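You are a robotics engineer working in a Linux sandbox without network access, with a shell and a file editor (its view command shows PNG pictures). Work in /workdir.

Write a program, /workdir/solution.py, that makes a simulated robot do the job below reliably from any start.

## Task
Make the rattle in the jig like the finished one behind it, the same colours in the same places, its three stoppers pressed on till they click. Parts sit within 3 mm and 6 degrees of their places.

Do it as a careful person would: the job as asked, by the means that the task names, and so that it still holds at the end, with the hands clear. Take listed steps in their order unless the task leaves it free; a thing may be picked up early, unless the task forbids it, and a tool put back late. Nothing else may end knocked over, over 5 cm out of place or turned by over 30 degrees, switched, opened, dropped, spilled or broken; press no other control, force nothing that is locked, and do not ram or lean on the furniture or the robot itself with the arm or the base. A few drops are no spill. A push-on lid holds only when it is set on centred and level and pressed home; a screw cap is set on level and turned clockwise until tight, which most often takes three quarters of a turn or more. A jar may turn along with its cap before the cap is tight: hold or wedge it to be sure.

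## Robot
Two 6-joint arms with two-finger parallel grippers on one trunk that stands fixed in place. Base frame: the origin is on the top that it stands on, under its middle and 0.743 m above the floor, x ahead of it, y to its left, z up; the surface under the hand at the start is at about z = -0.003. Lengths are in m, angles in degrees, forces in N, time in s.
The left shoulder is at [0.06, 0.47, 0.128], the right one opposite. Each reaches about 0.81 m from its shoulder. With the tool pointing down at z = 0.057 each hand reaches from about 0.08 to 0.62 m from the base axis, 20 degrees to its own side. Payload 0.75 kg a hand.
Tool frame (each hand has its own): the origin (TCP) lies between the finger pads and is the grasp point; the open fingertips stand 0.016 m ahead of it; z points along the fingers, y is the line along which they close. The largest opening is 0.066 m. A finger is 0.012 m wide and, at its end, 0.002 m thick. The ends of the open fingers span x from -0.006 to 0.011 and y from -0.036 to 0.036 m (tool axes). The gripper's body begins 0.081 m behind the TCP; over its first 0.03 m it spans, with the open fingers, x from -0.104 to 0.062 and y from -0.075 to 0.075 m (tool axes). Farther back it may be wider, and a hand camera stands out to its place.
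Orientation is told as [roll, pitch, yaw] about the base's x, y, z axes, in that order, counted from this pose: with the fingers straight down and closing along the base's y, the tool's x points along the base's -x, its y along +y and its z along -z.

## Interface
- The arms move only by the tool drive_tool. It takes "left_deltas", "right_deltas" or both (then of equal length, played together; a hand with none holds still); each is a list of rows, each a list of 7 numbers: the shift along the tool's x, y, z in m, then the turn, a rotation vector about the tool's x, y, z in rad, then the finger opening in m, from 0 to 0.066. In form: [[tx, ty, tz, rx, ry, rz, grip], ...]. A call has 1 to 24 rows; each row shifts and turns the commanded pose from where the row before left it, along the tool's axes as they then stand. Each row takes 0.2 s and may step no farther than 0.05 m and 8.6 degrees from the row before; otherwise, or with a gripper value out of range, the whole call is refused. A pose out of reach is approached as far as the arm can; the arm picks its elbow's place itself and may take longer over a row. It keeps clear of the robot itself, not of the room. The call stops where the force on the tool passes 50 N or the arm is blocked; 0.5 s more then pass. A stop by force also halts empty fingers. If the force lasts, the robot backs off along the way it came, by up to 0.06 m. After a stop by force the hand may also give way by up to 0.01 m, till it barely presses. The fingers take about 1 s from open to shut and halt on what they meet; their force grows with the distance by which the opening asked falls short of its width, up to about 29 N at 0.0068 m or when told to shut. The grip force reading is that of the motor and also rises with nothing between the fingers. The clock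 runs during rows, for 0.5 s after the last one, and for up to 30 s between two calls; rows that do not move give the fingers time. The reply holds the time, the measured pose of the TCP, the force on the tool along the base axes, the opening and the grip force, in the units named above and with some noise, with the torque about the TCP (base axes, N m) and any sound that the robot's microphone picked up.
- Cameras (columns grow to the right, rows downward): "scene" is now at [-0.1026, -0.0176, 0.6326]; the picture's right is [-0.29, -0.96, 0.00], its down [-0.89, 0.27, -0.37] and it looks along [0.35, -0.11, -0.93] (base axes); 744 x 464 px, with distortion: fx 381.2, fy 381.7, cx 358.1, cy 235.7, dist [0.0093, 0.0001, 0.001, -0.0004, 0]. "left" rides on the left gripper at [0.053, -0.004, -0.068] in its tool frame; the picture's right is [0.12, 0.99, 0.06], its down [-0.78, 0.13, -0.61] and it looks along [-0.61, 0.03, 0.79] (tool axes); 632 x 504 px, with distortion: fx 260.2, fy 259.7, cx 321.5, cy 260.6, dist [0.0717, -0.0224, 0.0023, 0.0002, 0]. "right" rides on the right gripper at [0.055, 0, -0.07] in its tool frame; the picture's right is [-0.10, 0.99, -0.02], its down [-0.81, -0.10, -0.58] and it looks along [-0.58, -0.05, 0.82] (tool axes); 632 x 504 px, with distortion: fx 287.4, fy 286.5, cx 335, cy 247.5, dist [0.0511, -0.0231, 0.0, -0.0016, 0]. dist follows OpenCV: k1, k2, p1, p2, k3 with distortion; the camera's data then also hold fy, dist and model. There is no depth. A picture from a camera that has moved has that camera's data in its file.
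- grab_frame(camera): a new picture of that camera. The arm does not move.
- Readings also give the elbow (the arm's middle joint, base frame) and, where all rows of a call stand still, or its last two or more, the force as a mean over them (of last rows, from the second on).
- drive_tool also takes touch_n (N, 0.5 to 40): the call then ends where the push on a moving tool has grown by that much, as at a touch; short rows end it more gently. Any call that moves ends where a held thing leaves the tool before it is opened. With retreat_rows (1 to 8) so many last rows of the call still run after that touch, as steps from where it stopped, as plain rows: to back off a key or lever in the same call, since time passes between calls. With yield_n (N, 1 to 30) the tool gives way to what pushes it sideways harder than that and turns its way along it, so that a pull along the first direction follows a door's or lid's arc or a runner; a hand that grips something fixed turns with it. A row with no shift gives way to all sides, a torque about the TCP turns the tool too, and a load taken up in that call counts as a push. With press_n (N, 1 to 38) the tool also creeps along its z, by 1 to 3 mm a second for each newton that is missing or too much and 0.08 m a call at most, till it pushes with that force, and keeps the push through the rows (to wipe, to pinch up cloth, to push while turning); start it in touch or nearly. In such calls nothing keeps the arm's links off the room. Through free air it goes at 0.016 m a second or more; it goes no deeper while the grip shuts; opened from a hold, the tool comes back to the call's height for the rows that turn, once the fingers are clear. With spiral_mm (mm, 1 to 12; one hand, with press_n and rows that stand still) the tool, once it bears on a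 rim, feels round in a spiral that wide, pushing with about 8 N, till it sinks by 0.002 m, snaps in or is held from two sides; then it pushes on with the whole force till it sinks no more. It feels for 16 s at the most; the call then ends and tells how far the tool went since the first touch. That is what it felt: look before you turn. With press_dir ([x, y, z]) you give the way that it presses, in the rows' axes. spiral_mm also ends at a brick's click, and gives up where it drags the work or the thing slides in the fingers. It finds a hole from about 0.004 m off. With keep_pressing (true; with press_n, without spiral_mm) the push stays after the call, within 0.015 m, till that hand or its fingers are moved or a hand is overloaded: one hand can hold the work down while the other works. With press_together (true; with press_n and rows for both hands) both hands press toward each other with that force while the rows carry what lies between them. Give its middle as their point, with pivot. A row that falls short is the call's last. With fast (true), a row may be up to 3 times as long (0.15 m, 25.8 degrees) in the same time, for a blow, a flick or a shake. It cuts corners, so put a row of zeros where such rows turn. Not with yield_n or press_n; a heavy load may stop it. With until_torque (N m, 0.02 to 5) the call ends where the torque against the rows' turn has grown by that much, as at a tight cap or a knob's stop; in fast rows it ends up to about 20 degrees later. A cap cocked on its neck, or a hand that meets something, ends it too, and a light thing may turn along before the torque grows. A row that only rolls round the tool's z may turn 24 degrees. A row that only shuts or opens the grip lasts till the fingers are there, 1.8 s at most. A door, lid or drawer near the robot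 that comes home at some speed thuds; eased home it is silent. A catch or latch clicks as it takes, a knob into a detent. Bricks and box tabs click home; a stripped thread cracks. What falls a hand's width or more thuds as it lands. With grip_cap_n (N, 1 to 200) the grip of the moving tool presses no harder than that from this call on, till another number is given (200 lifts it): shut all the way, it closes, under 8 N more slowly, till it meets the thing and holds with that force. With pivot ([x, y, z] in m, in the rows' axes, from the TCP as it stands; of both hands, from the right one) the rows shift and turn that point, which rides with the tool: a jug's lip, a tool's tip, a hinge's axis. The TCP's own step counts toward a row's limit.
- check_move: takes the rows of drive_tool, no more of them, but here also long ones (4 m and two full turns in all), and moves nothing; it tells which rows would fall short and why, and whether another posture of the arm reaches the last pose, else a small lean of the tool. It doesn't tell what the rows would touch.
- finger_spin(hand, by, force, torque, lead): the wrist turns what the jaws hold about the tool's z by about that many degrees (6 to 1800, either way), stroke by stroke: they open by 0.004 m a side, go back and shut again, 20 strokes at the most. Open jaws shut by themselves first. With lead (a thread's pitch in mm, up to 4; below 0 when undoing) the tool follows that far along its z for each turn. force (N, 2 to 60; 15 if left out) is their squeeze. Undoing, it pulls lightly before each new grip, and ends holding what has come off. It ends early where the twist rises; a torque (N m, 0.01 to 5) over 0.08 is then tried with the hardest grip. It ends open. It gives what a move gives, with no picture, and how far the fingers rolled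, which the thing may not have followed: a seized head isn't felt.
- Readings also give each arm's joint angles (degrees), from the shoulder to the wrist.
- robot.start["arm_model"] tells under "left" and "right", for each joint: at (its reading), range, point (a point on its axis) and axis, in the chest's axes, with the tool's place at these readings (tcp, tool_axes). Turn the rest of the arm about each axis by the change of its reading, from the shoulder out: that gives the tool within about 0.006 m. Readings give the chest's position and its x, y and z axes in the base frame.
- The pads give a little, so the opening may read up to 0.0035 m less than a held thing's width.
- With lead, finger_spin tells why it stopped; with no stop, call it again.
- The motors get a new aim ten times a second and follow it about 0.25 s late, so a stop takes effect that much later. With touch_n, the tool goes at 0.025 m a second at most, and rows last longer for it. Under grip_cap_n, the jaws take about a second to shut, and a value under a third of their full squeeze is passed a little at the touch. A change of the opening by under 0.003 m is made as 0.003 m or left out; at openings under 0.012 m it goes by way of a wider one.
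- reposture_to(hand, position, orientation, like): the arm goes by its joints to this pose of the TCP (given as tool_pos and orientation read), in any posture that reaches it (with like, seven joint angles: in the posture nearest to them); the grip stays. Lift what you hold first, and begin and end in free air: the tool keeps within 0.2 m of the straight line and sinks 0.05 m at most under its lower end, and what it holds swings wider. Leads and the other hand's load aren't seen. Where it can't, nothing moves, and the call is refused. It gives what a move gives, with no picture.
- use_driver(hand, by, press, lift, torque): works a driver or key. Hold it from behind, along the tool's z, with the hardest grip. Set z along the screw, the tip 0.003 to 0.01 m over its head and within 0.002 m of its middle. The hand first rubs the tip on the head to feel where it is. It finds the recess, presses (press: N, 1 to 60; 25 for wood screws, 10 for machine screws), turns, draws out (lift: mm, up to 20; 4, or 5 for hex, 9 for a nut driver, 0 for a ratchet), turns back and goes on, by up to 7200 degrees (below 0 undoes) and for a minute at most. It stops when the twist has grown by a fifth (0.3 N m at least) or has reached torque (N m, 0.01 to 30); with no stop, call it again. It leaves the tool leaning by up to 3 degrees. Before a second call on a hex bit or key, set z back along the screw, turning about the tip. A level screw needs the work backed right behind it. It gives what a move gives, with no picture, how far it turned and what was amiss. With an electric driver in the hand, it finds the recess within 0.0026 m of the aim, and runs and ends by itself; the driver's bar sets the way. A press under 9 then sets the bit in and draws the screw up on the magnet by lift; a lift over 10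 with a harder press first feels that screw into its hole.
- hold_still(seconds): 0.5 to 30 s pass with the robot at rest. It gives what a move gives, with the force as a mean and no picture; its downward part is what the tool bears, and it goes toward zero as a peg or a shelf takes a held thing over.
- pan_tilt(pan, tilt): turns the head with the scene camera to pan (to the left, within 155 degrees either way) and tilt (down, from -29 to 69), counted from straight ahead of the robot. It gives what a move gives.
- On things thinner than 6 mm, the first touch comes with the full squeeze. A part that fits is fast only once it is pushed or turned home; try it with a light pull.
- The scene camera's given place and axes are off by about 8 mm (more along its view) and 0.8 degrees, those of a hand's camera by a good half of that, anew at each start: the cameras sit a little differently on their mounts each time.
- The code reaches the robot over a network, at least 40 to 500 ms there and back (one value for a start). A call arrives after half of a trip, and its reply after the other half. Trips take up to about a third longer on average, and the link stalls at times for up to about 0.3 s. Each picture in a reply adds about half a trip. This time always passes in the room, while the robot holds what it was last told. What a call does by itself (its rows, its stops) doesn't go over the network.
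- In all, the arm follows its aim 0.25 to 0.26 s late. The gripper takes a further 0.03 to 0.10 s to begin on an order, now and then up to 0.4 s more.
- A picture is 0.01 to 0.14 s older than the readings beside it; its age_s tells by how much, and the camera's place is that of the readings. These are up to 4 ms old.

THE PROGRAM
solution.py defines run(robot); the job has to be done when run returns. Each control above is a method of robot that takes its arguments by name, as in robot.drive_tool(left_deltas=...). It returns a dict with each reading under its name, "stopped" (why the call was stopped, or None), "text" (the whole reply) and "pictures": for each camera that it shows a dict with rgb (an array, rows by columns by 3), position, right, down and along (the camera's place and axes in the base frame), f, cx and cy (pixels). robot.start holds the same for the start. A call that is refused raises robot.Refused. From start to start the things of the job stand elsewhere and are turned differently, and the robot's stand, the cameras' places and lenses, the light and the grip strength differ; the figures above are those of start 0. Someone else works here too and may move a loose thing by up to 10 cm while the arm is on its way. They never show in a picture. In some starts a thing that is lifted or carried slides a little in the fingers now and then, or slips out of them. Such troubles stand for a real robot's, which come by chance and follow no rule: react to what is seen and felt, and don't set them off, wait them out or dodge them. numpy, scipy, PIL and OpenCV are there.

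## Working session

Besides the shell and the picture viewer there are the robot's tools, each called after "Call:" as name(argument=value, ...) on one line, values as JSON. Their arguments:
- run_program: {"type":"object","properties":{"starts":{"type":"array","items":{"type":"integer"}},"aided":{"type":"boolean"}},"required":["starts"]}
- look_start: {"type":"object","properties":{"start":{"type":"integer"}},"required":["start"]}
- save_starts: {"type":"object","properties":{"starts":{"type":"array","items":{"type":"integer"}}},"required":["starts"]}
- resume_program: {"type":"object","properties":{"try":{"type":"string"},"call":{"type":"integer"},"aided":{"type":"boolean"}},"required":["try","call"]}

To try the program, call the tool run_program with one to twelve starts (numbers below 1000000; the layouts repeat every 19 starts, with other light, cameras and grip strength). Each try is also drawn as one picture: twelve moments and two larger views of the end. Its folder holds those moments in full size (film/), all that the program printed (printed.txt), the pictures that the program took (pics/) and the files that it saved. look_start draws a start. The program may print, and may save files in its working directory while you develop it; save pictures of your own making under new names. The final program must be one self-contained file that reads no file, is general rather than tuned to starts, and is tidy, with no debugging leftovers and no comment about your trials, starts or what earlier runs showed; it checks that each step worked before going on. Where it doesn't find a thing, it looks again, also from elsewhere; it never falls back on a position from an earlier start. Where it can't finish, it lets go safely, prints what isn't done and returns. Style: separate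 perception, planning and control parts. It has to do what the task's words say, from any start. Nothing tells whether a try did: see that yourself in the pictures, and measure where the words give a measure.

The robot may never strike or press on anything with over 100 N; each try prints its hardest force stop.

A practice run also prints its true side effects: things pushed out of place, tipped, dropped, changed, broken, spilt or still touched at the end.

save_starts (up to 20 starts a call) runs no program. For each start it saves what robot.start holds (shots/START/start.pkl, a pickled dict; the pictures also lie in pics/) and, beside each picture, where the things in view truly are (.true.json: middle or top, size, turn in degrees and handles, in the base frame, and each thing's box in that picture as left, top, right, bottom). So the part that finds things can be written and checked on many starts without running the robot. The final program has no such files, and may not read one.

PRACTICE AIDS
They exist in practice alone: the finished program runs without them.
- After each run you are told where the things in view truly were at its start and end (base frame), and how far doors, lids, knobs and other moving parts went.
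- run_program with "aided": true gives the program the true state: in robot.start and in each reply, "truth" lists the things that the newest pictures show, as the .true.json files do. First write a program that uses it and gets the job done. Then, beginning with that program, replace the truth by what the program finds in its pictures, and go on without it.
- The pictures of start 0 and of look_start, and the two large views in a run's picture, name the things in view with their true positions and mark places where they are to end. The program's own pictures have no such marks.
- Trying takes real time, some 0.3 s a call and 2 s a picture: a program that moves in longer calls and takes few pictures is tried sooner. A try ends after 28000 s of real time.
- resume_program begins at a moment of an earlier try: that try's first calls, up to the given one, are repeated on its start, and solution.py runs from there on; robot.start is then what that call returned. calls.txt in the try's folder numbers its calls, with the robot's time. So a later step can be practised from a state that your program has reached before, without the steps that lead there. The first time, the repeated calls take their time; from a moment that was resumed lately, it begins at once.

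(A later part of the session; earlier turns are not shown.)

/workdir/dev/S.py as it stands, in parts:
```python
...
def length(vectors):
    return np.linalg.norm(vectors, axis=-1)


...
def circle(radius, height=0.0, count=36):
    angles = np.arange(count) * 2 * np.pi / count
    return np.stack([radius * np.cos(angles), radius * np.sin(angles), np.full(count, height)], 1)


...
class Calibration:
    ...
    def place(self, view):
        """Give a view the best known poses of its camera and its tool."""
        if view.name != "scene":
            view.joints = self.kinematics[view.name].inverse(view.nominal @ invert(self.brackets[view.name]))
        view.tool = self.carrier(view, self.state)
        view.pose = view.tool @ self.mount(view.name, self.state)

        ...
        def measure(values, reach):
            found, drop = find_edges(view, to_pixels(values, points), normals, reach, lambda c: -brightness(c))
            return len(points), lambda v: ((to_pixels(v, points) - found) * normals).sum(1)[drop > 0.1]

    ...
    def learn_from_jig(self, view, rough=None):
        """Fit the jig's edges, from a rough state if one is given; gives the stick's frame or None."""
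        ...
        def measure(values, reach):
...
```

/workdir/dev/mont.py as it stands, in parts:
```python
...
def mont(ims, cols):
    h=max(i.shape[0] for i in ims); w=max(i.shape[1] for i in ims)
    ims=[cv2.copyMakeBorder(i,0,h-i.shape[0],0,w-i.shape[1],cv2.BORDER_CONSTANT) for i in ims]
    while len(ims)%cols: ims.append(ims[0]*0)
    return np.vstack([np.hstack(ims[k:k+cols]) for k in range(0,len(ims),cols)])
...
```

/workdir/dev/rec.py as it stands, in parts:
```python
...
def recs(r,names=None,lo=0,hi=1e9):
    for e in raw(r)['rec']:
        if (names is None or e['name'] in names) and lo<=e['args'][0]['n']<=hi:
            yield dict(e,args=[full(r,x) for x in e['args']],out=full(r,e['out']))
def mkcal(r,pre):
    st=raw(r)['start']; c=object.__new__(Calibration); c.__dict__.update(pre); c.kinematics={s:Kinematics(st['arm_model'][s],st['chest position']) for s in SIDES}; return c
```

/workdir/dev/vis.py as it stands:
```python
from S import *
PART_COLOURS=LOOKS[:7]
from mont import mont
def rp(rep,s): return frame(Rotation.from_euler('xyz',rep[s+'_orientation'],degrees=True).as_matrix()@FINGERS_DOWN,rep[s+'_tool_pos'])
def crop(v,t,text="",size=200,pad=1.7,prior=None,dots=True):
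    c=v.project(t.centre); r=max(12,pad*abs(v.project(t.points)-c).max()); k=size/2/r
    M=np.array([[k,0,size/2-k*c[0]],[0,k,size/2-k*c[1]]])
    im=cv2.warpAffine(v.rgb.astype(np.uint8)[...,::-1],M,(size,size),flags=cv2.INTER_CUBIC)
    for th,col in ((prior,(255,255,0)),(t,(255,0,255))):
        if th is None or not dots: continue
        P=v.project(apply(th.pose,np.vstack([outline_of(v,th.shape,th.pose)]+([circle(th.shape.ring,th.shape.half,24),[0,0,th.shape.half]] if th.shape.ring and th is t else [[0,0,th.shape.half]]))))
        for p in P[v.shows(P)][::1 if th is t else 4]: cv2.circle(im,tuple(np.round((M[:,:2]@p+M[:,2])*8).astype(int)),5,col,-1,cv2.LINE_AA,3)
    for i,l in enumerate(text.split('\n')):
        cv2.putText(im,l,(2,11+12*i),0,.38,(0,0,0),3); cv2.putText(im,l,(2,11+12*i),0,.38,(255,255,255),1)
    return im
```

Call:
run_program(starts=[38,40,41,43,45,46,49,51])

```text
start 38: the program ran to its end; ended at 790 s after 456 calls; force stops 0; side effects: none; picture: runs/029_start38/film.png
truly, at the start (base frame, m): red bottle top middle [0.127, 0.276, 0.021], turned 94.0 degrees; white bead middle [0.169, -0.35, 0.005], turned 107.0 degrees; yellow bottle top middle [0.142, 0.214, 0.021], turned -76.0 degrees; green bottle top middle [0.063, 0.257, 0.021], turned -68.0 degrees; black bead middle [0.358, -0.095, 0.005], turned -108.0 degrees; red bottle top middle [0.08, 0.199, 0.021], turned 112.0 degrees; yellow bottle top middle [0.095, 0.137, 0.021], turned 109.0 degrees; green bottle top middle [0.158, 0.154, 0.021], turned 89.0 degrees; stopper middle [0.295, -0.258, 0.017], turned -97.0 degrees; stopper middle [0.259, -0.337, 0.017], turned -16.0 degrees; stopper middle [0.268, -0.42, 0.017], turned 8.0 degrees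; finished rattle middle [0.462, -0.057, 0.105], turned -86.0 degrees; rattle stick middle [0.232, -0.073, 0.034], turned -86.0 degrees; bottle top board middle [0.112, 0.205, 0.01], turned -75.0 degrees; bead board middle [0.267, -0.344, 0.006], turned -79.0 degrees
truly, at the end (base frame, m): red bottle top middle [0.128, 0.276, 0.021], turned 94.0 degrees; white bead middle [0.231, -0.052, 0.033], turned 101.0 degrees; yellow bottle top middle [0.142, 0.215, 0.021], turned -76.0 degrees; green bottle top middle [0.063, 0.258, 0.021], turned -68.0 degrees; black bead middle [0.235, -0.118, 0.033], turned 92.0 degrees; red bottle top middle [0.232, -0.053, 0.022], turned -15.0 degrees; yellow bottle top middle [0.241, -0.184, 0.022], turned 40.0 degrees; blue bead middle [0.301, -0.197, 0.005], turned -17.0 degrees; green bottle top middle [0.237, -0.118, 0.022], turned -16.0 degrees; stopper middle [0.295, -0.258, 0.017], turned -97.0 degrees; stopper middle [0.259, -0.337, 0.017], turned -16.0 degrees; stopper middle [0.268, -0.42, 0.017], turned 8.0 degrees; bead board middle [0.267, -0.344, 0.006], turned -79.0 degrees; bottle top board middle [0.112, 0.206, 0.01], turned -76.0 degrees; rattle stick middle [0.233, -0.073, 0.034], turned -86.0 degrees
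Not done: the blue bead did not get onto pin 3. The three pins hold [2, 2, 1] of their 4 parts each.
calls 456 cpu 77 filled [2, 2, 1] Fred 89thread Fblue 327thread 353approach 359approach 365approach 371approach 377approach 383approach 389approach 395approach

start 40: the program ran to its end; ended at 1496 s after 1011 calls; force stops 0; side effects: none; picture: runs/029_start40/film.png
truly, at the start (base frame, m): red bottle top middle [0.362, 0.239, 0.021], turned -72.0 degrees; white bead middle [0.187, -0.338, 0.017], turned 72.0 degrees; yellow bottle top middle [0.302, 0.231, 0.021], turned -74.0 degrees; green bottle top middle [0.368, 0.178, 0.021], turned 108.0 degrees; black bead middle [0.304, -0.263, 0.005], turned -81.0 degrees; red bottle top middle [0.305, 0.173, 0.021], turned 109.0 degrees; yellow bottle top middle [0.373, 0.119, 0.021], turned -72.0 degrees; blue bead middle [0.435, -0.51, 0.005], turned -96.0 degrees; green bottle top middle [0.314, 0.113, 0.021], turned -90.0 degrees; stopper middle [0.243, -0.368, 0.017], turned -177.0 degrees; stopper middle [0.252, -0.429, 0.017], turned -34.0 degrees; stopper middle [0.261, -0.463, 0.017], turned -52.0 degrees; bottle top board middle [0.337, 0.175, 0.01], turned -84.0 degrees; rattle stick middle [0.325, -0.102, 0.033], turned -93.0 degrees; finished rattle middle [0.555, -0.113, 0.106], turned -93.0 degrees; bead board middle [0.243, -0.413, 0.006], turned -88.0 degrees
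truly, at the end (base frame, m): red bottle top middle [0.327, -0.084, 0.022], turned 71.0 degrees; white bead middle [0.326, -0.084, 0.033], turned 44.0 degrees; yellow bottle top middle [0.325, -0.083, 0.039], turned 177.0 degrees; green bottle top middle [0.324, -0.146, 0.022], turned -37.0 degrees; black bead middle [0.323, -0.146, 0.033], turned 53.0 degrees; red bottle top middle [0.323, -0.145, 0.039], turned -30.0 degrees; yellow bottle top middle [0.32, -0.208, 0.022], turned 141.0 degrees; blue bead middle [0.32, -0.208, 0.033], turned -91.0 degrees; green bottle top middle [0.32, -0.208, 0.039], turned 72.0 degrees; stopper middle [0.326, -0.083, 0.058], turned 42.0 degrees; stopper middle [0.323, -0.146, 0.058], turned -23.0 degrees; stopper middle [0.502, -0.161, 0.005], turned -146.0 degrees; bead board middle [0.243, -0.413, 0.006], turned -88.0 degrees; bottle top board middle [0.339, 0.18, 0.01], turned -84.0 degrees; rattle stick middle [0.325, -0.103, 0.033], turned -93.0 degrees
Not done: no orange stopper was found. The three pins hold [4, 4, 3] of their 4 parts each.
calls 1011 cpu 147 filled [4, 4, 3] 48pick Fblack 273thread Fyellow 394lay 561pick Forange 634thread 1010find

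start 41: the program ran to its end; ended at 800 s after 498 calls; force stops 0; side effects: none; picture: runs/029_start41/film.png
truly, at the start (base frame, m): red bottle top middle [0.245, 0.157, 0.022], turned 65.0 degrees; white bead middle [0.251, -0.415, 0.005], turned -178.0 degrees; yellow bottle top middle [0.305, 0.221, 0.022], turned -107.0 degrees; green bottle top middle [0.243, 0.218, 0.022], turned 91.0 degrees; black bead middle [0.402, -0.295, 0.005], turned 116.0 degrees; red bottle top middle [0.241, 0.277, 0.022], turned 84.0 degrees; yellow bottle top middle [0.301, 0.282, 0.022], turned 117.0 degrees; blue bead middle [0.413, -0.473, 0.005], turned -2.0 degrees; green bottle top middle [0.309, 0.162, 0.022], turned -88.0 degrees; stopper middle [0.334, -0.244, 0.005], turned 46.0 degrees; stopper middle [0.345, -0.358, 0.017], turned -154.0 degrees; stopper middle [0.364, -0.455, 0.017], turned -165.0 degrees; bottle top board middle [0.275, 0.219, 0.01], turned -87.0 degrees; rattle stick middle [0.273, -0.077, 0.033], turned -84.0 degrees; finished rattle middle [0.503, -0.055, 0.106], turned -84.0 degrees; bead board middle [0.322, -0.376, 0.006], turned -83.0 degrees
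truly, at the end (base frame, m): red bottle top middle [0.272, -0.057, 0.022], turned -48.0 degrees; white bead middle [0.271, -0.057, 0.033], turned -180.0 degrees; yellow bottle top middle [0.282, -0.184, 0.022], turned 128.0 degrees; green bottle top middle [0.24, 0.22, 0.022], turned 91.0 degrees; black bead middle [0.277, -0.12, 0.033], turned 94.0 degrees; red bottle top middle [0.239, 0.28, 0.022], turned 84.0 degrees; yellow bottle top middle [0.299, 0.283, 0.022], turned 117.0 degrees; blue bead middle [0.465, -0.205, 0.006], turned -44.0 degrees; green bottle top middle [0.277, -0.12, 0.022], turned 149.0 degrees; stopper middle [0.334, -0.244, 0.005], turned 46.0 degrees; stopper middle [0.345, -0.358, 0.017], turned -154.0 degrees; stopper middle [0.364, -0.455, 0.017], turned -165.0 degrees; bead board middle [0.322, -0.376, 0.006], turned -83.0 degrees; bottle top board middle [0.271, 0.221, 0.01], turned -88.0 degrees; rattle stick middle [0.273, -0.077, 0.033], turned -85.0 degrees
Not done: no blue bead was found. The three pins hold [2, 2, 1] of their 4 parts each.
calls 498 cpu 92 filled [2, 2, 1] Fblue 261thread 497find

start 43: the program ran to its end; ended at 1028 s after 799 calls; force stops 1, the hardest at 56 N; side effects: none; picture: runs/029_start43/film.png
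truly, at the start (base frame, m): red bottle top middle [0.372, 0.191, 0.021], turned 20.0 degrees; white bead middle [0.429, -0.54, 0.004], turned 91.0 degrees; yellow bottle top middle [0.277, 0.112, 0.021], turned -131.0 degrees; green bottle top middle [0.332, 0.241, 0.021], turned -141.0 degrees; black bead middle [0.524, -0.484, 0.004], turned 80.0 degrees; red bottle top middle [0.326, 0.152, 0.021], turned 40.0 degrees; yellow bottle top middle [0.284, 0.203, 0.021], turned 17.0 degrees; blue bead middle [0.329, -0.333, 0.004], turned -32.0 degrees; green bottle top middle [0.237, 0.162, 0.021], turned 38.0 degrees; stopper middle [0.262, -0.347, 0.016], turned -148.0 degrees; stopper middle [0.293, -0.378, 0.016], turned -180.0 degrees; stopper middle [0.356, -0.462, 0.016], turned 121.0 degrees; rattle stick middle [0.388, -0.109, 0.033], turned -89.0 degrees; bottle top board middle [0.306, 0.177, 0.009], turned -141.0 degrees; finished rattle middle [0.619, -0.106, 0.105], turned -89.0 degrees; bead board middle [0.282, -0.403, 0.005], turned -61.0 degrees
truly, at the end (base frame, m): red bottle top middle [0.388, -0.09, 0.021], turned -105.0 degrees; white bead middle [0.387, -0.089, 0.032], turned 117.0 degrees; yellow bottle top middle [0.391, -0.217, 0.021], turned 109.0 degrees; green bottle top middle [0.391, -0.218, 0.039], turned 74.0 degrees; black bead middle [0.388, -0.154, 0.032], turned 94.0 degrees; red bottle top middle [0.388, -0.154, 0.039], turned -143.0 degrees; yellow bottle top middle [0.387, -0.088, 0.039], turned -108.0 degrees; blue bead middle [0.391, -0.218, 0.032], turned 10.0 degrees; green bottle top middle [0.389, -0.155, 0.021], turned 7.0 degrees; stopper middle [0.388, -0.089, 0.059], turned 144.0 degrees; stopper middle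 [0.389, -0.153, 0.059], turned -180.0 degrees; stopper middle [0.391, -0.218, 0.059], turned -58.0 degrees; bead board middle [0.282, -0.403, 0.005], turned -61.0 degrees; bottle top board middle [0.304, 0.178, 0.009], turned -140.0 degrees; rattle stick middle [0.388, -0.109, 0.033], turned -89.0 degrees
calls 799 cpu 84 filled [4, 4, 4] 147go 203pick Fblack 357thread Fred 535thread 619pick Forange 731thread

start 45: the program ran to its end; ended at 933 s after 535 calls; force stops 0; side effects: none; picture: runs/029_start45/film.png
truly, at the start (base frame, m): red bottle top middle [0.112, 0.239, 0.024], turned -113.0 degrees; white bead middle [0.35, -0.125, 0.006], turned -59.0 degrees; yellow bottle top middle [0.156, 0.364, 0.024], turned -113.0 degrees; green bottle top middle [0.135, 0.301, 0.024], turned 58.0 degrees; black bead middle [0.217, -0.254, 0.006], turned 167.0 degrees; red bottle top middle [0.221, 0.341, 0.024], turned 66.0 degrees; yellow bottle top middle [0.199, 0.276, 0.024], turned 85.0 degrees; blue bead middle [0.393, -0.095, 0.006], turned -44.0 degrees; green bottle top middle [0.178, 0.215, 0.024], turned 71.0 degrees; stopper middle [0.384, -0.193, 0.019], turned -33.0 degrees; stopper middle [0.446, -0.312, 0.019], turned 91.0 degrees; stopper middle [0.363, -0.436, 0.006], turned 112.0 degrees; bead board middle [0.385, -0.287, 0.007], turned -63.0 degrees; bottle top board middle [0.167, 0.289, 0.011], turned -109.0 degrees
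truly, at the end (base frame, m): red bottle top middle [0.275, 0.008, 0.024], turned 152.0 degrees; white bead middle [0.274, 0.009, 0.036], turned -53.0 degrees; yellow bottle top middle [0.156, 0.364, 0.024], turned -113.0 degrees; green bottle top middle [0.135, 0.301, 0.024], turned 58.0 degrees; black bead middle [0.281, -0.06, 0.036], turned 126.0 degrees; red bottle top middle [0.22, 0.341, 0.024], turned 66.0 degrees; yellow bottle top middle [0.286, -0.13, 0.024], turned -102.0 degrees; blue bead middle [0.468, -0.139, 0.006], turned -4.0 degrees; green bottle top middle [0.282, -0.06, 0.024], turned -39.0 degrees; stopper middle [0.384, -0.193, 0.019], turned -33.0 degrees; stopper middle [0.446, -0.312, 0.019], turned 91.0 degrees; stopper middle [0.363, -0.436, 0.006], turned 112.0 degrees; bottle top board middle [0.167, 0.289, 0.011], turned -109.0 degrees; bead board middle [0.385, -0.287, 0.007], turned -63.0 degrees
Not done: no blue bead was found. The three pins hold [2, 2, 1] of their 4 parts each.
calls 535 cpu 100 filled [2, 2, 1] Fyellow 179thread Fblue 290thread 534find

start 46: the program ran to its end; ended at 1822 s after 1047 calls; force stops 0; side effects: rattle was dropped, not set down; picture: runs/029_start46/film.png
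truly, at the start (base frame, m): red bottle top middle [0.446, 0.307, 0.019], turned -128.0 degrees; white bead middle [0.249, -0.122, 0.003], turned 40.0 degrees; yellow bottle top middle [0.504, 0.281, 0.019], turned 86.0 degrees; green bottle top middle [0.479, 0.225, 0.019], turned 46.0 degrees; black bead middle [0.464, -0.118, 0.003], turned -49.0 degrees; red bottle top middle [0.452, 0.171, 0.019], turned -110.0 degrees; yellow bottle top middle [0.395, 0.199, 0.019], turned -118.0 degrees; blue bead middle [0.441, -0.459, 0.003], turned 73.0 degrees; green bottle top middle [0.42, 0.252, 0.019], turned -105.0 degrees; stopper middle [0.4, -0.233, 0.003], turned 48.0 degrees; stopper middle [0.265, -0.283, 0.014], turned -153.0 degrees; stopper middle [0.278, -0.399, 0.014], turned -145.0 degrees; rattle stick middle [0.336, -0.09, 0.031], turned -90.0 degrees; finished rattle middle [0.567, -0.083, 0.104], turned -90.0 degrees; bottle top board middle [0.45, 0.24, 0.007], turned -115.0 degrees; bead board middle [0.256, -0.361, 0.004], turned -77.0 degrees
truly, at the end (base frame, m): red bottle top middle [0.338, -0.07, 0.019], turned 73.0 degrees; yellow bottle top middle [0.337, -0.069, 0.037], turned -72.0 degrees; green bottle top middle [0.478, 0.225, 0.019], turned 46.0 degrees; black bead middle [0.428, -0.125, 0.003], turned -117.0 degrees; red bottle top middle [0.336, -0.133, 0.026], turned 108.0 degrees; yellow bottle top middle [0.337, -0.196, 0.019], turned 100.0 degrees; blue bead middle [0.337, -0.197, 0.03], turned 95.0 degrees; green bottle top middle [0.338, -0.133, 0.019], turned 26.0 degrees; stopper middle [0.4, -0.233, 0.003], turned 48.0 degrees; stopper middle [0.265, -0.283, 0.014], turned -153.0 degrees; stopper middle [0.278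, -0.399, 0.014], turned -145.0 degrees; bead board middle [0.256, -0.361, 0.004], turned -77.0 degrees; bottle top board middle [0.449, 0.24, 0.007], turned -115.0 degrees
Not done: no red bottle top was found. The three pins hold [3, 2, 2] of their 4 parts each.
calls 1047 cpu 303 filled [3, 2, 2] Fgreen 111lay Fblack 268thread 556go 556go 558go 560go 689go 691go 819go 821go

start 49: the program ran to its end; ended at 1164 s after 760 calls; force stops 0; side effects: none; picture: runs/029_start49/film.png
truly, at the start (base frame, m): red bottle top middle [0.295, 0.179, 0.024], turned 97.0 degrees; white bead middle [0.298, -0.288, 0.02], turned 87.0 degrees; yellow bottle top middle [0.287, 0.304, 0.024], turned 110.0 degrees; green bottle top middle [0.352, 0.31, 0.024], turned -84.0 degrees; black bead middle [0.365, -0.046, 0.007], turned 116.0 degrees; red bottle top middle [0.364, 0.184, 0.024], turned -77.0 degrees; yellow bottle top middle [0.29, 0.241, 0.024], turned -79.0 degrees; blue bead middle [0.329, -0.064, 0.007], turned -40.0 degrees; green bottle top middle [0.356, 0.248, 0.024], turned -108.0 degrees; stopper middle [0.33, -0.307, 0.02], turned 40.0 degrees; stopper middle [0.38, -0.305, 0.02], turned -153.0 degrees; stopper middle [0.315, -0.487, 0.007], turned 109.0 degrees; finished rattle middle [0.479, -0.053, 0.108], turned -85.0 degrees; rattle stick middle [0.249, -0.072, 0.037], turned -85.0 degrees; bottle top board middle [0.324, 0.244, 0.012], turned -85.0 degrees; bead board middle [0.346, -0.346, 0.008], turned -46.0 degrees
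truly, at the end (base frame, m): red bottle top middle [0.249, -0.05, 0.025], turned -32.0 degrees; white bead middle [0.249, -0.051, 0.036], turned 54.0 degrees; yellow bottle top middle [0.249, -0.051, 0.043], turned -31.0 degrees; green bottle top middle [0.26, -0.183, 0.043], turned 129.0 degrees; black bead middle [0.254, -0.117, 0.036], turned 26.0 degrees; red bottle top middle [0.255, -0.117, 0.043], turned 41.0 degrees; yellow bottle top middle [0.26, -0.182, 0.025], turned 77.0 degrees; blue bead middle [0.26, -0.183, 0.036], turned -148.0 degrees; green bottle top middle [0.255, -0.116, 0.025], turned 112.0 degrees; stopper middle [0.248, -0.051, 0.063], turned 14.0 degrees; stopper middle [0.254, -0.117, 0.063], turned 69.0 degrees; stopper middle [0.259, -0.183, 0.063], turned 50.0 degrees; bead board middle [0.346, -0.346, 0.008], turned -46.0 degrees; bottle top board middle [0.333, 0.229, 0.012], turned -85.0 degrees; rattle stick middle [0.25, -0.071, 0.037], turned -85.0 degrees
calls 760 cpu 91 filled [4, 4, 4] 170pick Fblue 319thread Fred 452lay 472pick 490pick Forange 665thread

start 51: the program ran to its end; ended at 184 s after 75 calls; force stops 0; side effects: none; picture: runs/029_start51/film.png
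truly, at the start (base frame, m): red bottle top middle [0.371, 0.331, 0.022], turned -63.0 degrees; white bead middle [0.285, -0.323, 0.005], turned 42.0 degrees; yellow bottle top middle [0.358, 0.394, 0.022], turned 99.0 degrees; green bottle top middle [0.292, 0.38, 0.022], turned 102.0 degrees; black bead middle [0.178, -0.301, 0.005], turned 133.0 degrees; red bottle top middle [0.307, 0.318, 0.022], turned -64.0 degrees; yellow bottle top middle [0.385, 0.271, 0.022], turned -69.0 degrees; blue bead middle [0.235, -0.129, 0.015], turned 1.0 degrees; green bottle top middle [0.32, 0.254, 0.022], turned 98.0 degrees; stopper middle [0.348, -0.232, 0.017], turned -13.0 degrees; stopper middle [0.362, -0.288, 0.017], turned -85.0 degrees; stopper middle [0.379, -0.33, 0.017], turned 122.0 degrees; rattle stick middle [0.261, 0.022, 0.034], turned -86.0 degrees; finished rattle middle [0.491, 0.039, 0.105], turned -86.0 degrees; bottle top board middle [0.339, 0.324, 0.01], turned -77.0 degrees; bead board middle [0.36, -0.296, 0.006], turned -75.0 degrees
truly, at the end (base frame, m): red bottle top middle [0.371, 0.331, 0.022], turned -63.0 degrees; white bead middle [0.285, -0.323, 0.005], turned 42.0 degrees; yellow bottle top middle [0.358, 0.394, 0.022], turned 99.0 degrees; green bottle top middle [0.292, 0.38, 0.022], turned 102.0 degrees; black bead middle [0.178, -0.301, 0.005], turned 133.0 degrees; red bottle top middle [0.307, 0.318, 0.022], turned -64.0 degrees; yellow bottle top middle [0.385, 0.271, 0.022], turned -69.0 degrees; blue bead middle [0.235, -0.129, 0.015], turned 1.0 degrees; green bottle top middle [0.32, 0.254, 0.022], turned 98.0 degrees; stopper middle [0.348, -0.232, 0.017], turned -13.0 degrees; stopper middle [0.362, -0.288,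 0.017], turned -85.0 degrees; stopper middle [0.379, -0.33, 0.017], turned 122.0 degrees; bottle top board middle [0.339, 0.324, 0.01], turned -77.0 degrees; bead board middle [0.36, -0.296, 0.006], turned -75.0 degrees
Not done: the left hand's camera could not be calibrated. The three pins hold [0, 0, 0] of their 4 parts each.
calls 75 cpu 19 filled [0, 0, 0]
```

```bash
cd /workdir
grep -E "learn_from|>calibrate" runs/029_start51/log.txt | sed -E 's/ +/ /g; s/wob\[.*\] //' | cut -c1-120
```

```text
 learn_from_jig view4 -> [247.8 18. -3.9]y-84t[-0. -0.] 181/256 tab-4.0 s1.001 0.1s
>calibrate right
 learn_from_jig view7 arr -> [251.2 27.9 -3.8]y-84t[0. 0.] 350/495 tab-3.8 s1.001 0.2s
 learn_from_jig view9 -> [251.1 25. -3.6]y-84t[-0. -0.] 224/269 tab-3.5 s1.002 0.1s
 learn_from_jig view11 -> [253.6 28.5 -8.3]y-84t[0. 0.] 405/510 tab-7.9 s1.028 0.1s
 learn_from_jig view14 -> [254.4 29.4 -8.4]y-84t[0. 0.] 315/463 tab-8.3 s1.029 0.1s
 learn_from_jig view16 -> [254.8 29.5 -8.4]y-84t[-0.1 0. ] 304/415 tab-8.5 s1.029 0.1s
 learn_from_fingers [view7 view9 view11 view14 view16] -> True 92/92 sw0.01 0.0s
>calibrate left
 learn_from_jig view19 arr -> None 261/400 tab-1.0 s1.022 0.2s
 learn_from_jig view21 arr -> None 265/439 tab-1.8 s1.022 0.2s
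 learn_from_jig view23 arr -> None 102/196 tab-2.8 s1.023 0.1s
 learn_from_jig view26 arr -> None 53/255 tab-2.9 s1.022 0.2s
 learn_from_jig view28 arr -> None 176/372 tab-2.6 s1.023 0.2s
 learn_from_jig view30 arr -> None 141/309 tab-3.1 s1.022 0.2s
 learn_from_jig view32 arr -> None 227/361 tab-1.8 s1.022 0.2s
 learn_from_jig view34 arr -> None 116/232 tab-2.4 s1.023 0.2s
 learn_from_jig view36 arr -> None 148/390 tab-1.3 s1.022 0.2s
>calibrate left
 learn_from_jig view38 arr -> None 252/401 tab-1.1 s1.022 0.2s
 learn_from_jig view40 arr -> None 242/444 tab-1.8 s1.022 0.2s
 learn_from_jig view42 arr -> None 98/193 tab-2.8 s1.023 0.1s
 learn_from_jig view45 arr -> None 57/255 tab-2.8 s1.022 0.1s
 learn_from_jig view47 arr -> None 175/373 tab-2.6 s1.023 0.1s
 learn_from_jig view49 arr -> None 150/311 tab-3.6 s1.022 0.1s
 learn_from_jig view51 arr -> None 243/408 tab-1.6 s1.022 0.1s
 learn_from_jig view53 arr -> None 121/230 tab-1.5 s1.022 0.2s
 learn_from_jig view55 arr -> None 161/408 tab-1.2 s1.022 0.2s
>calibrate left
 learn_from_jig view57 arr -> None 264/412 tab-1.1 s1.022 0.2s
 learn_from_jig view59 arr -> None 242/440 tab-1.8 s1.022 0.2s
 learn_from_jig view61 arr -> None 123/185 tab-2.5 s1.022 0.2s
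 learn_from_jig view64 arr -> None 55/256 tab-2.6 s1.022 0.2s
 learn_from_jig view66 arr -> None 178/369 tab-2.6 s1.023 0.2s
 learn_from_jig view68 arr -> None 148/309 tab-3.5 s1.022 0.1s
 learn_from_jig view70 arr -> None 223/364 tab-1.9 s1.022 0.2s
 learn_from_jig view72 arr -> None 118/230 tab-2.1 s1.022 0.1s
 learn_from_jig view74 arr -> None 138/356 tab-1.4 s1.022 0.2s
```

```bash
cd /workdir/dev && cat jf.py; cat rp.py | head -30; for d in ../runs/02[259]_start*; do echo -n "$(basename $d) "; grep -E "learn_from_jig" $d/log.txt | head -11 | grep -oE "[0-9]+/[0-9]+" | awk -F/ '{printf "%d ",100*$1/$2}'; echo; done
```

```text
# overlay of the recorded jig fits: jf.py RUN n n n
from rec import *
import sys
r=sys.argv[1]; ims=[]
for n in map(int,sys.argv[2:]):
    e=list(recs(r,['learn_from_jig'],n,n))[-1]
    v=e['args'][0]; c=mkcal(r,e['pre']); c.place(v)
    st=c.learn_from_jig(*e['args'])
    im=np.ascontiguousarray(v.rgb[...,::-1].astype(np.uint8))
    pose=st if st is not None else c.jig()
    pts=jig_outline(apply(invert(pose),v.pose[:3,3]),v.focal[0],c.filled)[0]
    px=v.project(apply(pose,pts))
    for p in px[v.shows(px)]: cv2.circle(im,tuple(np.round(p).astype(int)),1,(255,0,255),-1)
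    cv2.putText(im,f'{n} {e["q"][:8]}',(5,20),0,.7,(255,0,255),2); ims.append(im)
cv2.imwrite('v.png',mont(ims,min(3,len(ims))))
# rebuild the calibration of a run from its log and pictures
from rec import *
import json,re
def replay(r,upto):
    st=pickle.load(open(f'../shots/{r.split(":")[1]}/start.pkl','rb'))
    kin={s:Kinematics(st['arm_model'][s],st['chest position']) for s in SIDES}
    c=Calibration(kin,{s:invert(rp(st,s))@View(s,st['pictures'][s]).nominal for s in SIDES})
    op={'l':.066,'r':.066}; V={}; first=True; cal=[]
    def view(n):
        if n not in V:
            f=picfile(r,n); d=json.load(open(f[:-3]+'json')); d['rgb']=cv2.imread(f)[...,::-1]; v=View(f[:-4].split('_')[-1],d); v.n=n; c.place(v)
            if v.name!='scene': v.opening=op[v.name[0]]; v=v.without(finger_bodies(v))
            V[n]=v
        return V[n]
    for l in open(rundir(r)+'/log.txt'):
        m=re.match(r'\s+#\d+ t\d+ (\w).*>([\d.]+)/',l)
        if m: op[m.group(1)]=float(m.group(2))/1e3
        if '>calibrate' in l: first=True; cal=[]
        if 'learn_from_fingers' in l: c.learn_from_fingers(cal)
        m=re.match(r'>mount\s+\w+ (\d)',l)
        if m: pin=int(m.group(1))
        if l.startswith('mount -> True'): c.filled[pin]+=1
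        m=re.search(r'(learn_from_jig|fit_thing)\s+view(\d+)',l)
        if m:
            n=int(m.group(2))
            if n>upto: break
            if m.group(1)=='learn_from_jig' and n not in V:
                v=view(n); cal.append(v)
                if v.name=='scene': c.find_jig(v) if len(V)==1 else c.learn_from_jig(v)
                else: first&=c.track_jig(v,first) is None
022_start10 77 87 79 90 81 86 62 85 77 85 84 
022_start14 77 81 98 92 82 87 83 77 74 77 88 
022_start15 85 87 96 91 82 84 83 76 83 85 81 
022_start17 58 70 84 97 86 84 85 85 78 72 79 
022_start18 78 78 92 88 90 85 77 79 84 89 92 
022_start19 84 97 93 93 94 94 84 94 92 80 88 
022_start2 85 85 99 86 91 92 79 78 80 93 92 
022_start4 85 80 70 82 86 77 70 77 72 77 81 
025_start105 81 90 89 95 93 89 88 80 81 80 86 
025_start106 92 82 88 90 82 75 38 83 89 61 80 
025_start114 84 84 95 94 84 85 73 86 68 79 85 
025_start118 87 47 81 86 90 85 96 74 94 78 81 
025_start120 88 87 85 89 77 79 80 85 84 83 88 
025_start31 84 84 73 83 88 94 75 79 93 88 89 
025_start36 52 51 60 77 19 91 62 23 85 18 85 
025_start4 85 79 71 85 84 77 72 78 75 77 82 
029_start38 70 81 86 93 83 76 81 83 77 82 86 
029_start40 80 79 96 92 84 88 84 81 70 89 88 
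029_start41 83 83 47 98 17 86 76 81 76 78 80 
029_start43 90 89 94 93 95 88 85 84 84 90 91 
029_start45 54 72 82 95 90 89 92 79 82 78 90 
029_start46 95 87 96 96 92 87 80 67 86 88 88 
029_start49 90 81 92 91 90 84 52 79 86 59 59 
029_start51 70 70 83 79 68 73 65 60 52 20 47 
```

```bash
cd /workdir/dev && python3 jf.py 29:51 7 11 14 16 19 21
```

```text
(no output)
```

View /workdir/dev/v.png

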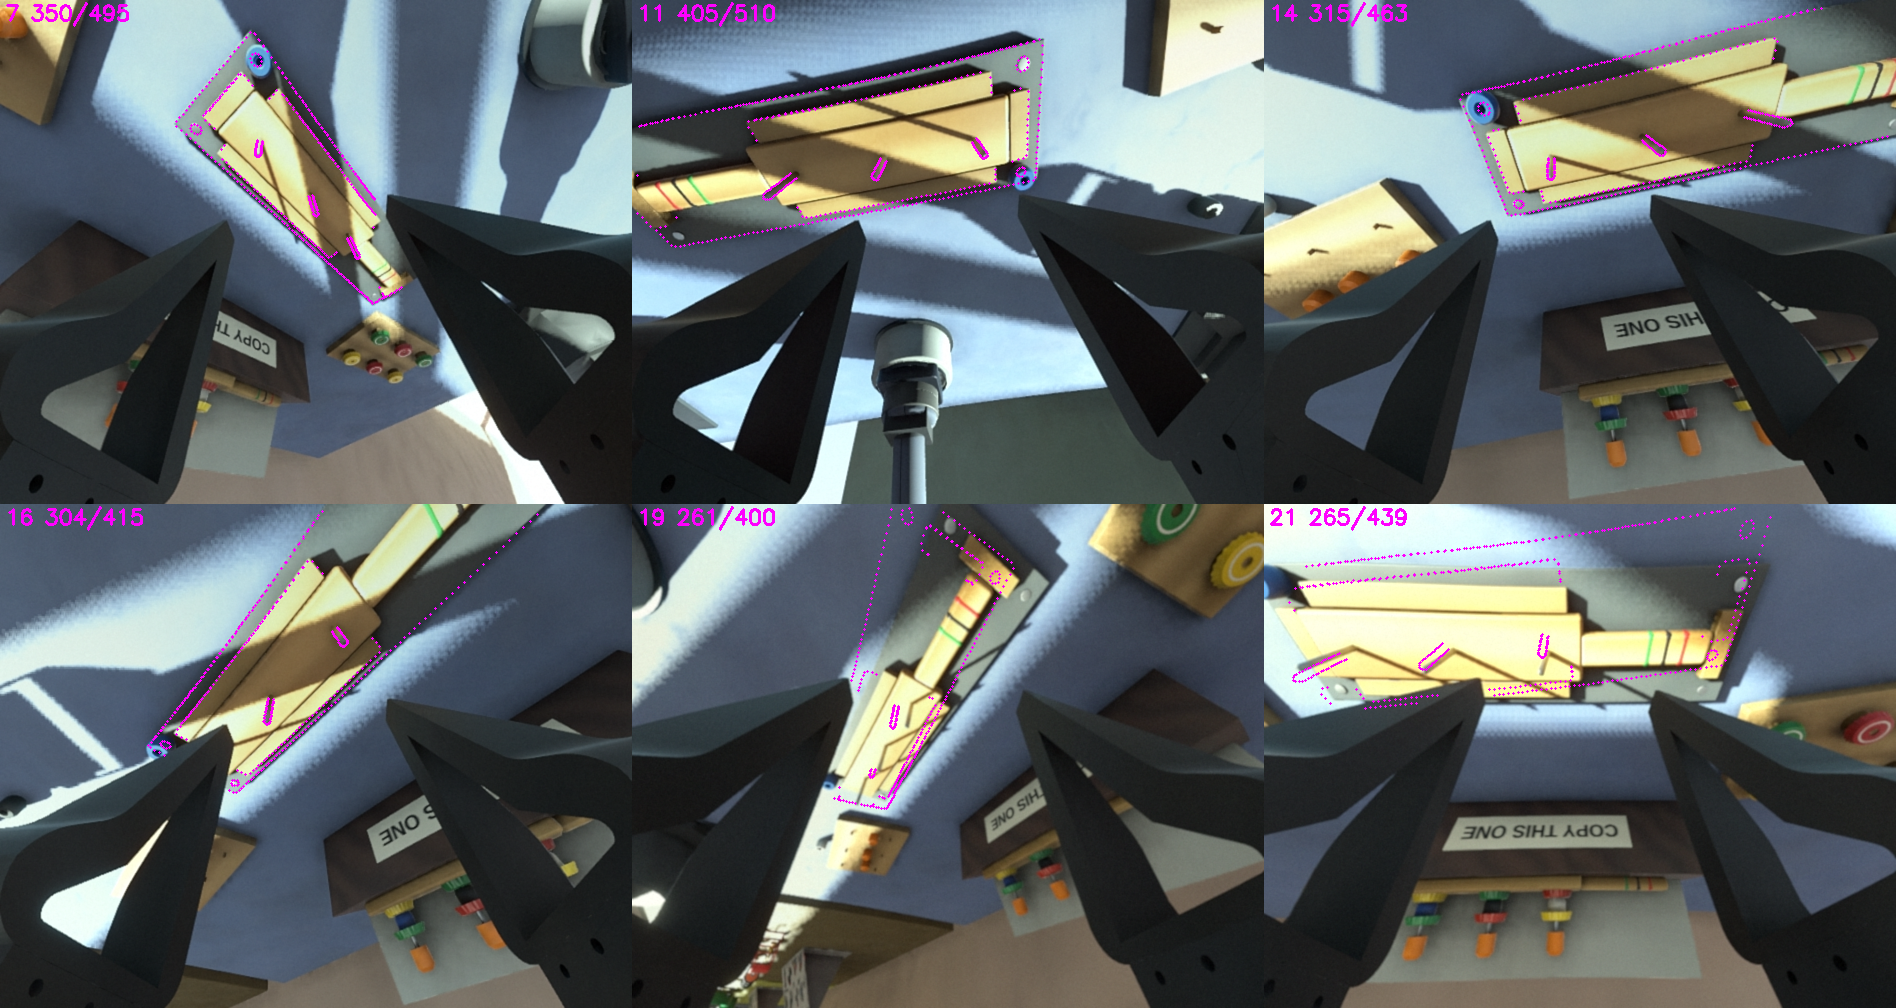

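```bash
cd /workdir/dev && cat > jf2.py <<'E'
# overlay of jig fits even if rejected, matched points green: jf2.py RUN n n n
from rec import *
import sys,S
r=sys.argv[1]; ims=[]; fo=S.fit_outline; fe=S.find_edges; L={}
def fo2(*a):
    f=fo(*a); L['q']=f.quality; a[0](f.values,3); f.matched=f.tried; return f
def fe2(view,px,*a):
    o=fe(view,px,*a); L['e']=(px,*o); return o
S.fit_outline=fo2; S.find_edges=fe2
for n in map(int,sys.argv[2:]):
    e=list(recs(r,['learn_from_jig'],n,n))[-1]
    v=e['args'][0]; c=mkcal(r,e['pre']); c.place(v); c.learn_from_jig(*e['args'])
    im=np.ascontiguousarray(v.rgb[...,::-1].astype(np.uint8))
    for p,f,d in zip(*L['e']): cv2.circle(im,tuple(np.round(p).astype(int)),1,(255,0,0) if d<.04 else (0,200,0) if length(p-f)<1 else (0,0,255),-1)
    cv2.putText(im,f'{n} {L["q"]:.2f}',(5,20),0,.7,(255,0,255),2); ims.append(im[:330])
cv2.imwrite('v.png',mont(ims,min(3,len(ims))))
E
python3 jf2.py 29:51 19 21 23 28 32 36
```

```text
(no output)
```

View /workdir/dev/v.png

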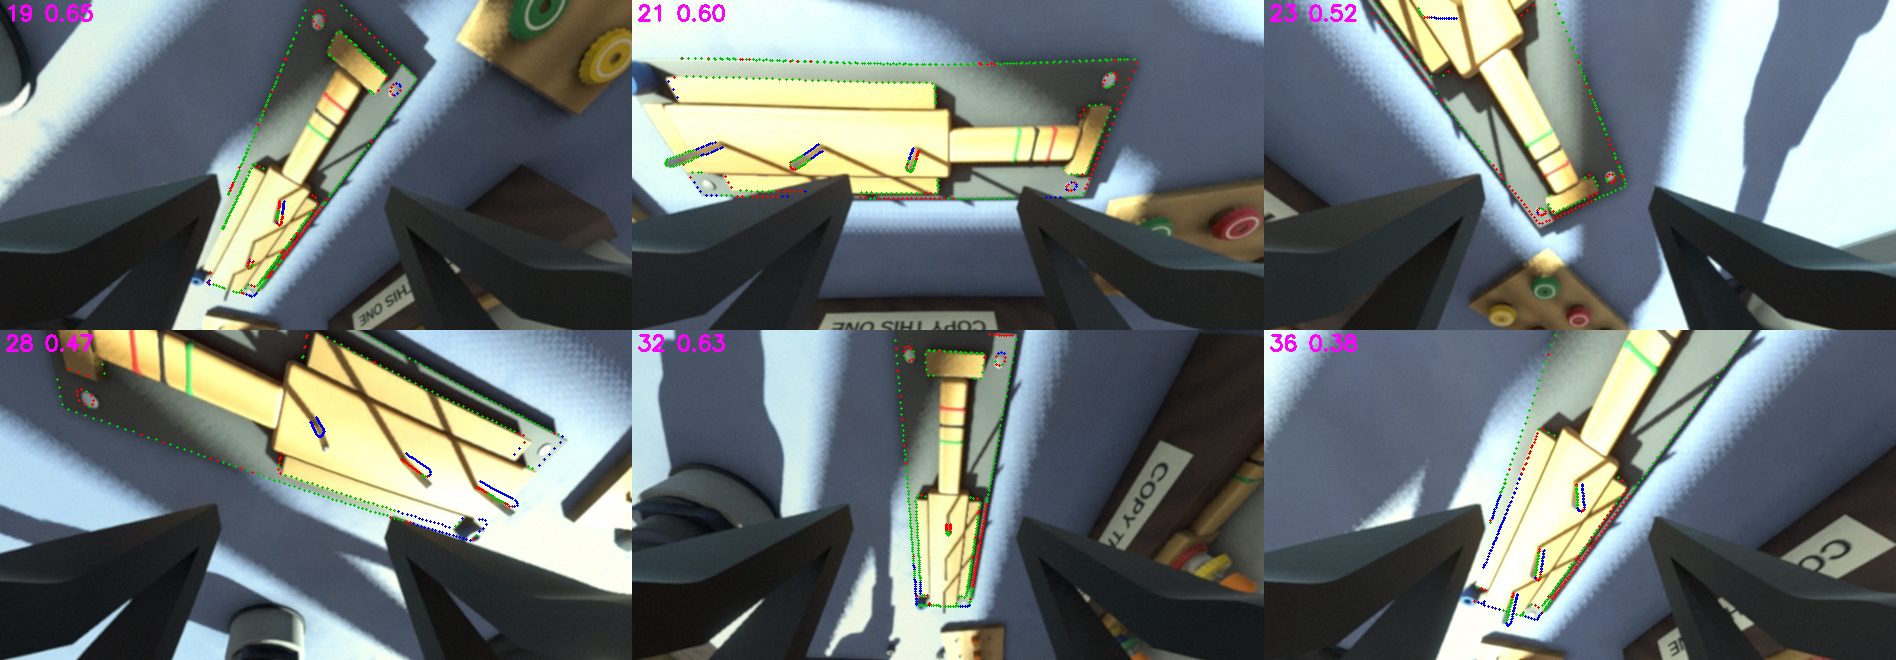

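```bash
cd /workdir/dev && cat > t40.py <<'E'
from rec import *
import sys,S
np.set_printoptions(precision=1,suppress=True,linewidth=200)
r='29:51'; fo=S.fit_outline; L={}
def fo2(*a):
    f=fo(*a); L['f']=f; return f
S.fit_outline=fo2
for n in (7,11,14,19,21,28,32):
    e=list(recs(r,['learn_from_jig'],n,n))[-1]; v=e['args'][0]; out=[]; f0=v.focal.copy()
    for k in (.94,.97,1,1.03,1.06):
        v.focal=f0*k; c=mkcal(r,e['pre']); c.covariance=c.covariance+np.diag(np.r_[np.zeros(12),[.02]*6,[.02]*6,np.zeros(11)]**2); c.place(v); st=e['args'][1] if len(e['args'])>1 else c.state
        s0,c0=c.state,c.covariance
        for it in range(3):
            c.state,c.covariance,c.play=s0,c0,np.zeros(3); c.learn_from_jig(v,st); st=L['f'].values[:35]
        out.append(round(L['f'].quality,2))
    print(n,f0,v.distortion*100,out,'play',e['pre']['play']*[1e3,1e3,57])
E
python3 t40.py; grep -E "learn_from_jig" ../runs/029_start51/log.txt | head -8 | grep -o "wob.*" | sed -E 's/ +/ /g'; grep -h "learn_from_jig" ../runs/0[12]*_start13/log.txt | tail -1 | grep -o "tab.*"
```

```text
7 [244.8 244.8] [ 9.7 -3.4 -0.1  0.   0. ] [0.62, 0.66, 0.68, 0.7, 0.7] play [0. 0. 0.]
11 [244.8 244.8] [ 9.7 -3.4 -0.1  0.   0. ] [0.75, 0.79, 0.79, 0.81, 0.8] play [-0.3  0.2 -0.1]
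14 [244.8 244.8] [ 9.7 -3.4 -0.1  0.   0. ] [0.66, 0.67, 0.68, 0.66, 0.66] play [-0.5  0.1 -0. ]
19 [234.3 235. ] [10.  -3.1 -0.2  0.   0. ] [0.6, 0.33, 0.62, 0.61, 0.53] play [-0.6  0.4 -0.1]
21 [234.3 235. ] [10.  -3.1 -0.2  0.   0. ] [0.3, 0.25, 0.54, 0.5, 0.51] play [-0.6  0.4 -0.1]
28 [234.3 235. ] [10.  -3.1 -0.2  0.   0. ] [0.29, 0.37, 0.37, 0.24, 0.23] play [-0.6  0.4 -0.1]
32 [234.3 235. ] [10.  -3.1 -0.2  0.   0. ] [0.37, 0.36, 0.36, 0.49, 0.53] play [-0.6  0.4 -0.1]
wob[-0. 0. -0. -0. 0. 0. 0. 0. 0.] tab-4.0 s1.001 0.1s
wob[-0. -0. -0. 0. -0. 0. -0.5 0.5 -0. ] tab-3.8 s1.001 0.2s
wob[-0. 0. -0. -0. -0. -0.1 -0.3 0.2 -0.1] tab-3.5 s1.002 0.1s
wob[ 0. 0. -0.1 -0. -0.2 -0.4 -0.5 0.1 -0. ] tab-7.9 s1.028 0.1s
wob[-0. -0. 0. 0.1 -0.1 0. -0.9 0.3 0.1] tab-8.3 s1.029 0.1s
wob[-0. 0.1 -0. -0. -0. 0.2 -0.6 0.4 -0.1] tab-8.5 s1.029 0.1s
wob[ 0. -0. -0. 0.1 -0. 0.1 -0.8 1.1 -0.3] tab-1.0 s1.022 0.2s
wob[ 0. -0. -0. 0. 0.1 0. -0.1 0. -0. ] tab-1.8 s1.022 0.2s
tab-2.7 s1.034 0.1s
```

```bash
cd /workdir/dev && cat > t41.py <<'E'
from rec import *
import sys,S
np.set_printoptions(precision=1,suppress=True,linewidth=200)
r=sys.argv[1]; fo=S.fit_outline; L={}; rng=np.random.default_rng(0); fe=S.find_edges
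def fe2(view,px,*a):
    o=fe(view,px,*a); L['e']=(px,*o); return o
def fo2(measure,values,mean,cov,reaches):
    best=fo(measure,values,mean,cov,reaches); qs=[best.quality]
    for k in range(25):
        v=best.values.copy(); v[35:41]+=rng.normal(size=6)*np.r_[[.004]*3,[.001,.001,.003]]
        f=fo(measure,v,mean,cov,(6,4,3,3))
        if f.quality>best.quality: best=f; qs.append(f.quality)
    print(np.array(qs)*100,'tab',best.values[32]*1e3,best.values[34],best.values[41:]*[1e3,1e3,57]); measure(best.values,3); best.matched=best.tried; return best
S.fit_outline=fo2; S.find_edges=fe2; ims=[]
for n in map(int,sys.argv[2:]):
    e=list(recs(r,['learn_from_jig'],n,n))[-1]; v=e['args'][0]; c=mkcal(r,e['pre']); c.place(v); c.learn_from_jig(*e['args'])
    im=cv2.resize(v.rgb[...,::-1].astype(np.uint8),None,fx=3,fy=3,interpolation=cv2.INTER_CUBIC)
    for p,f,d in zip(*L['e']): cv2.circle(im,tuple(np.round(p*3+1).astype(int)),1,(255,0,0) if d<.04 else (0,200,0) if length(p-f)<1 else (0,0,255),-1)
    ims.append(im[130:640,50:1600])
cv2.imwrite('v.png',ims[0])
E
python3 t41.py 29:51 21 19 28 32 7 14
```

```text
[60.4 60.8 61.3 61.9 62.2 62.4] tab -1.8822592771771012 1.0222765695603948 [-0.1  0.3  0. ]
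[65.2 66.6 67.8 69.5] tab -1.5852822974877947 1.0220741799311244 [-0.5  0.1  0. ]
[47.3 52.6 53.4 53.7 56.9] tab -1.8509041505664963 1.0223241106976926 [ 0.2  1.9 -0. ]
[62.9 63.6 63.9 64.1] tab -1.847134361758166 1.0223174215133697 [-0.6  0.4 -0.1]
[70.7 73.1 73.5] tab -3.797075375285236 1.0004596416968903 [-0.6  0.5 -0. ]
[68.  69.  69.3 70.8 71.2] tab -8.325013335676905 1.0288535986354443 [-0.9  0.3  0.1]
```

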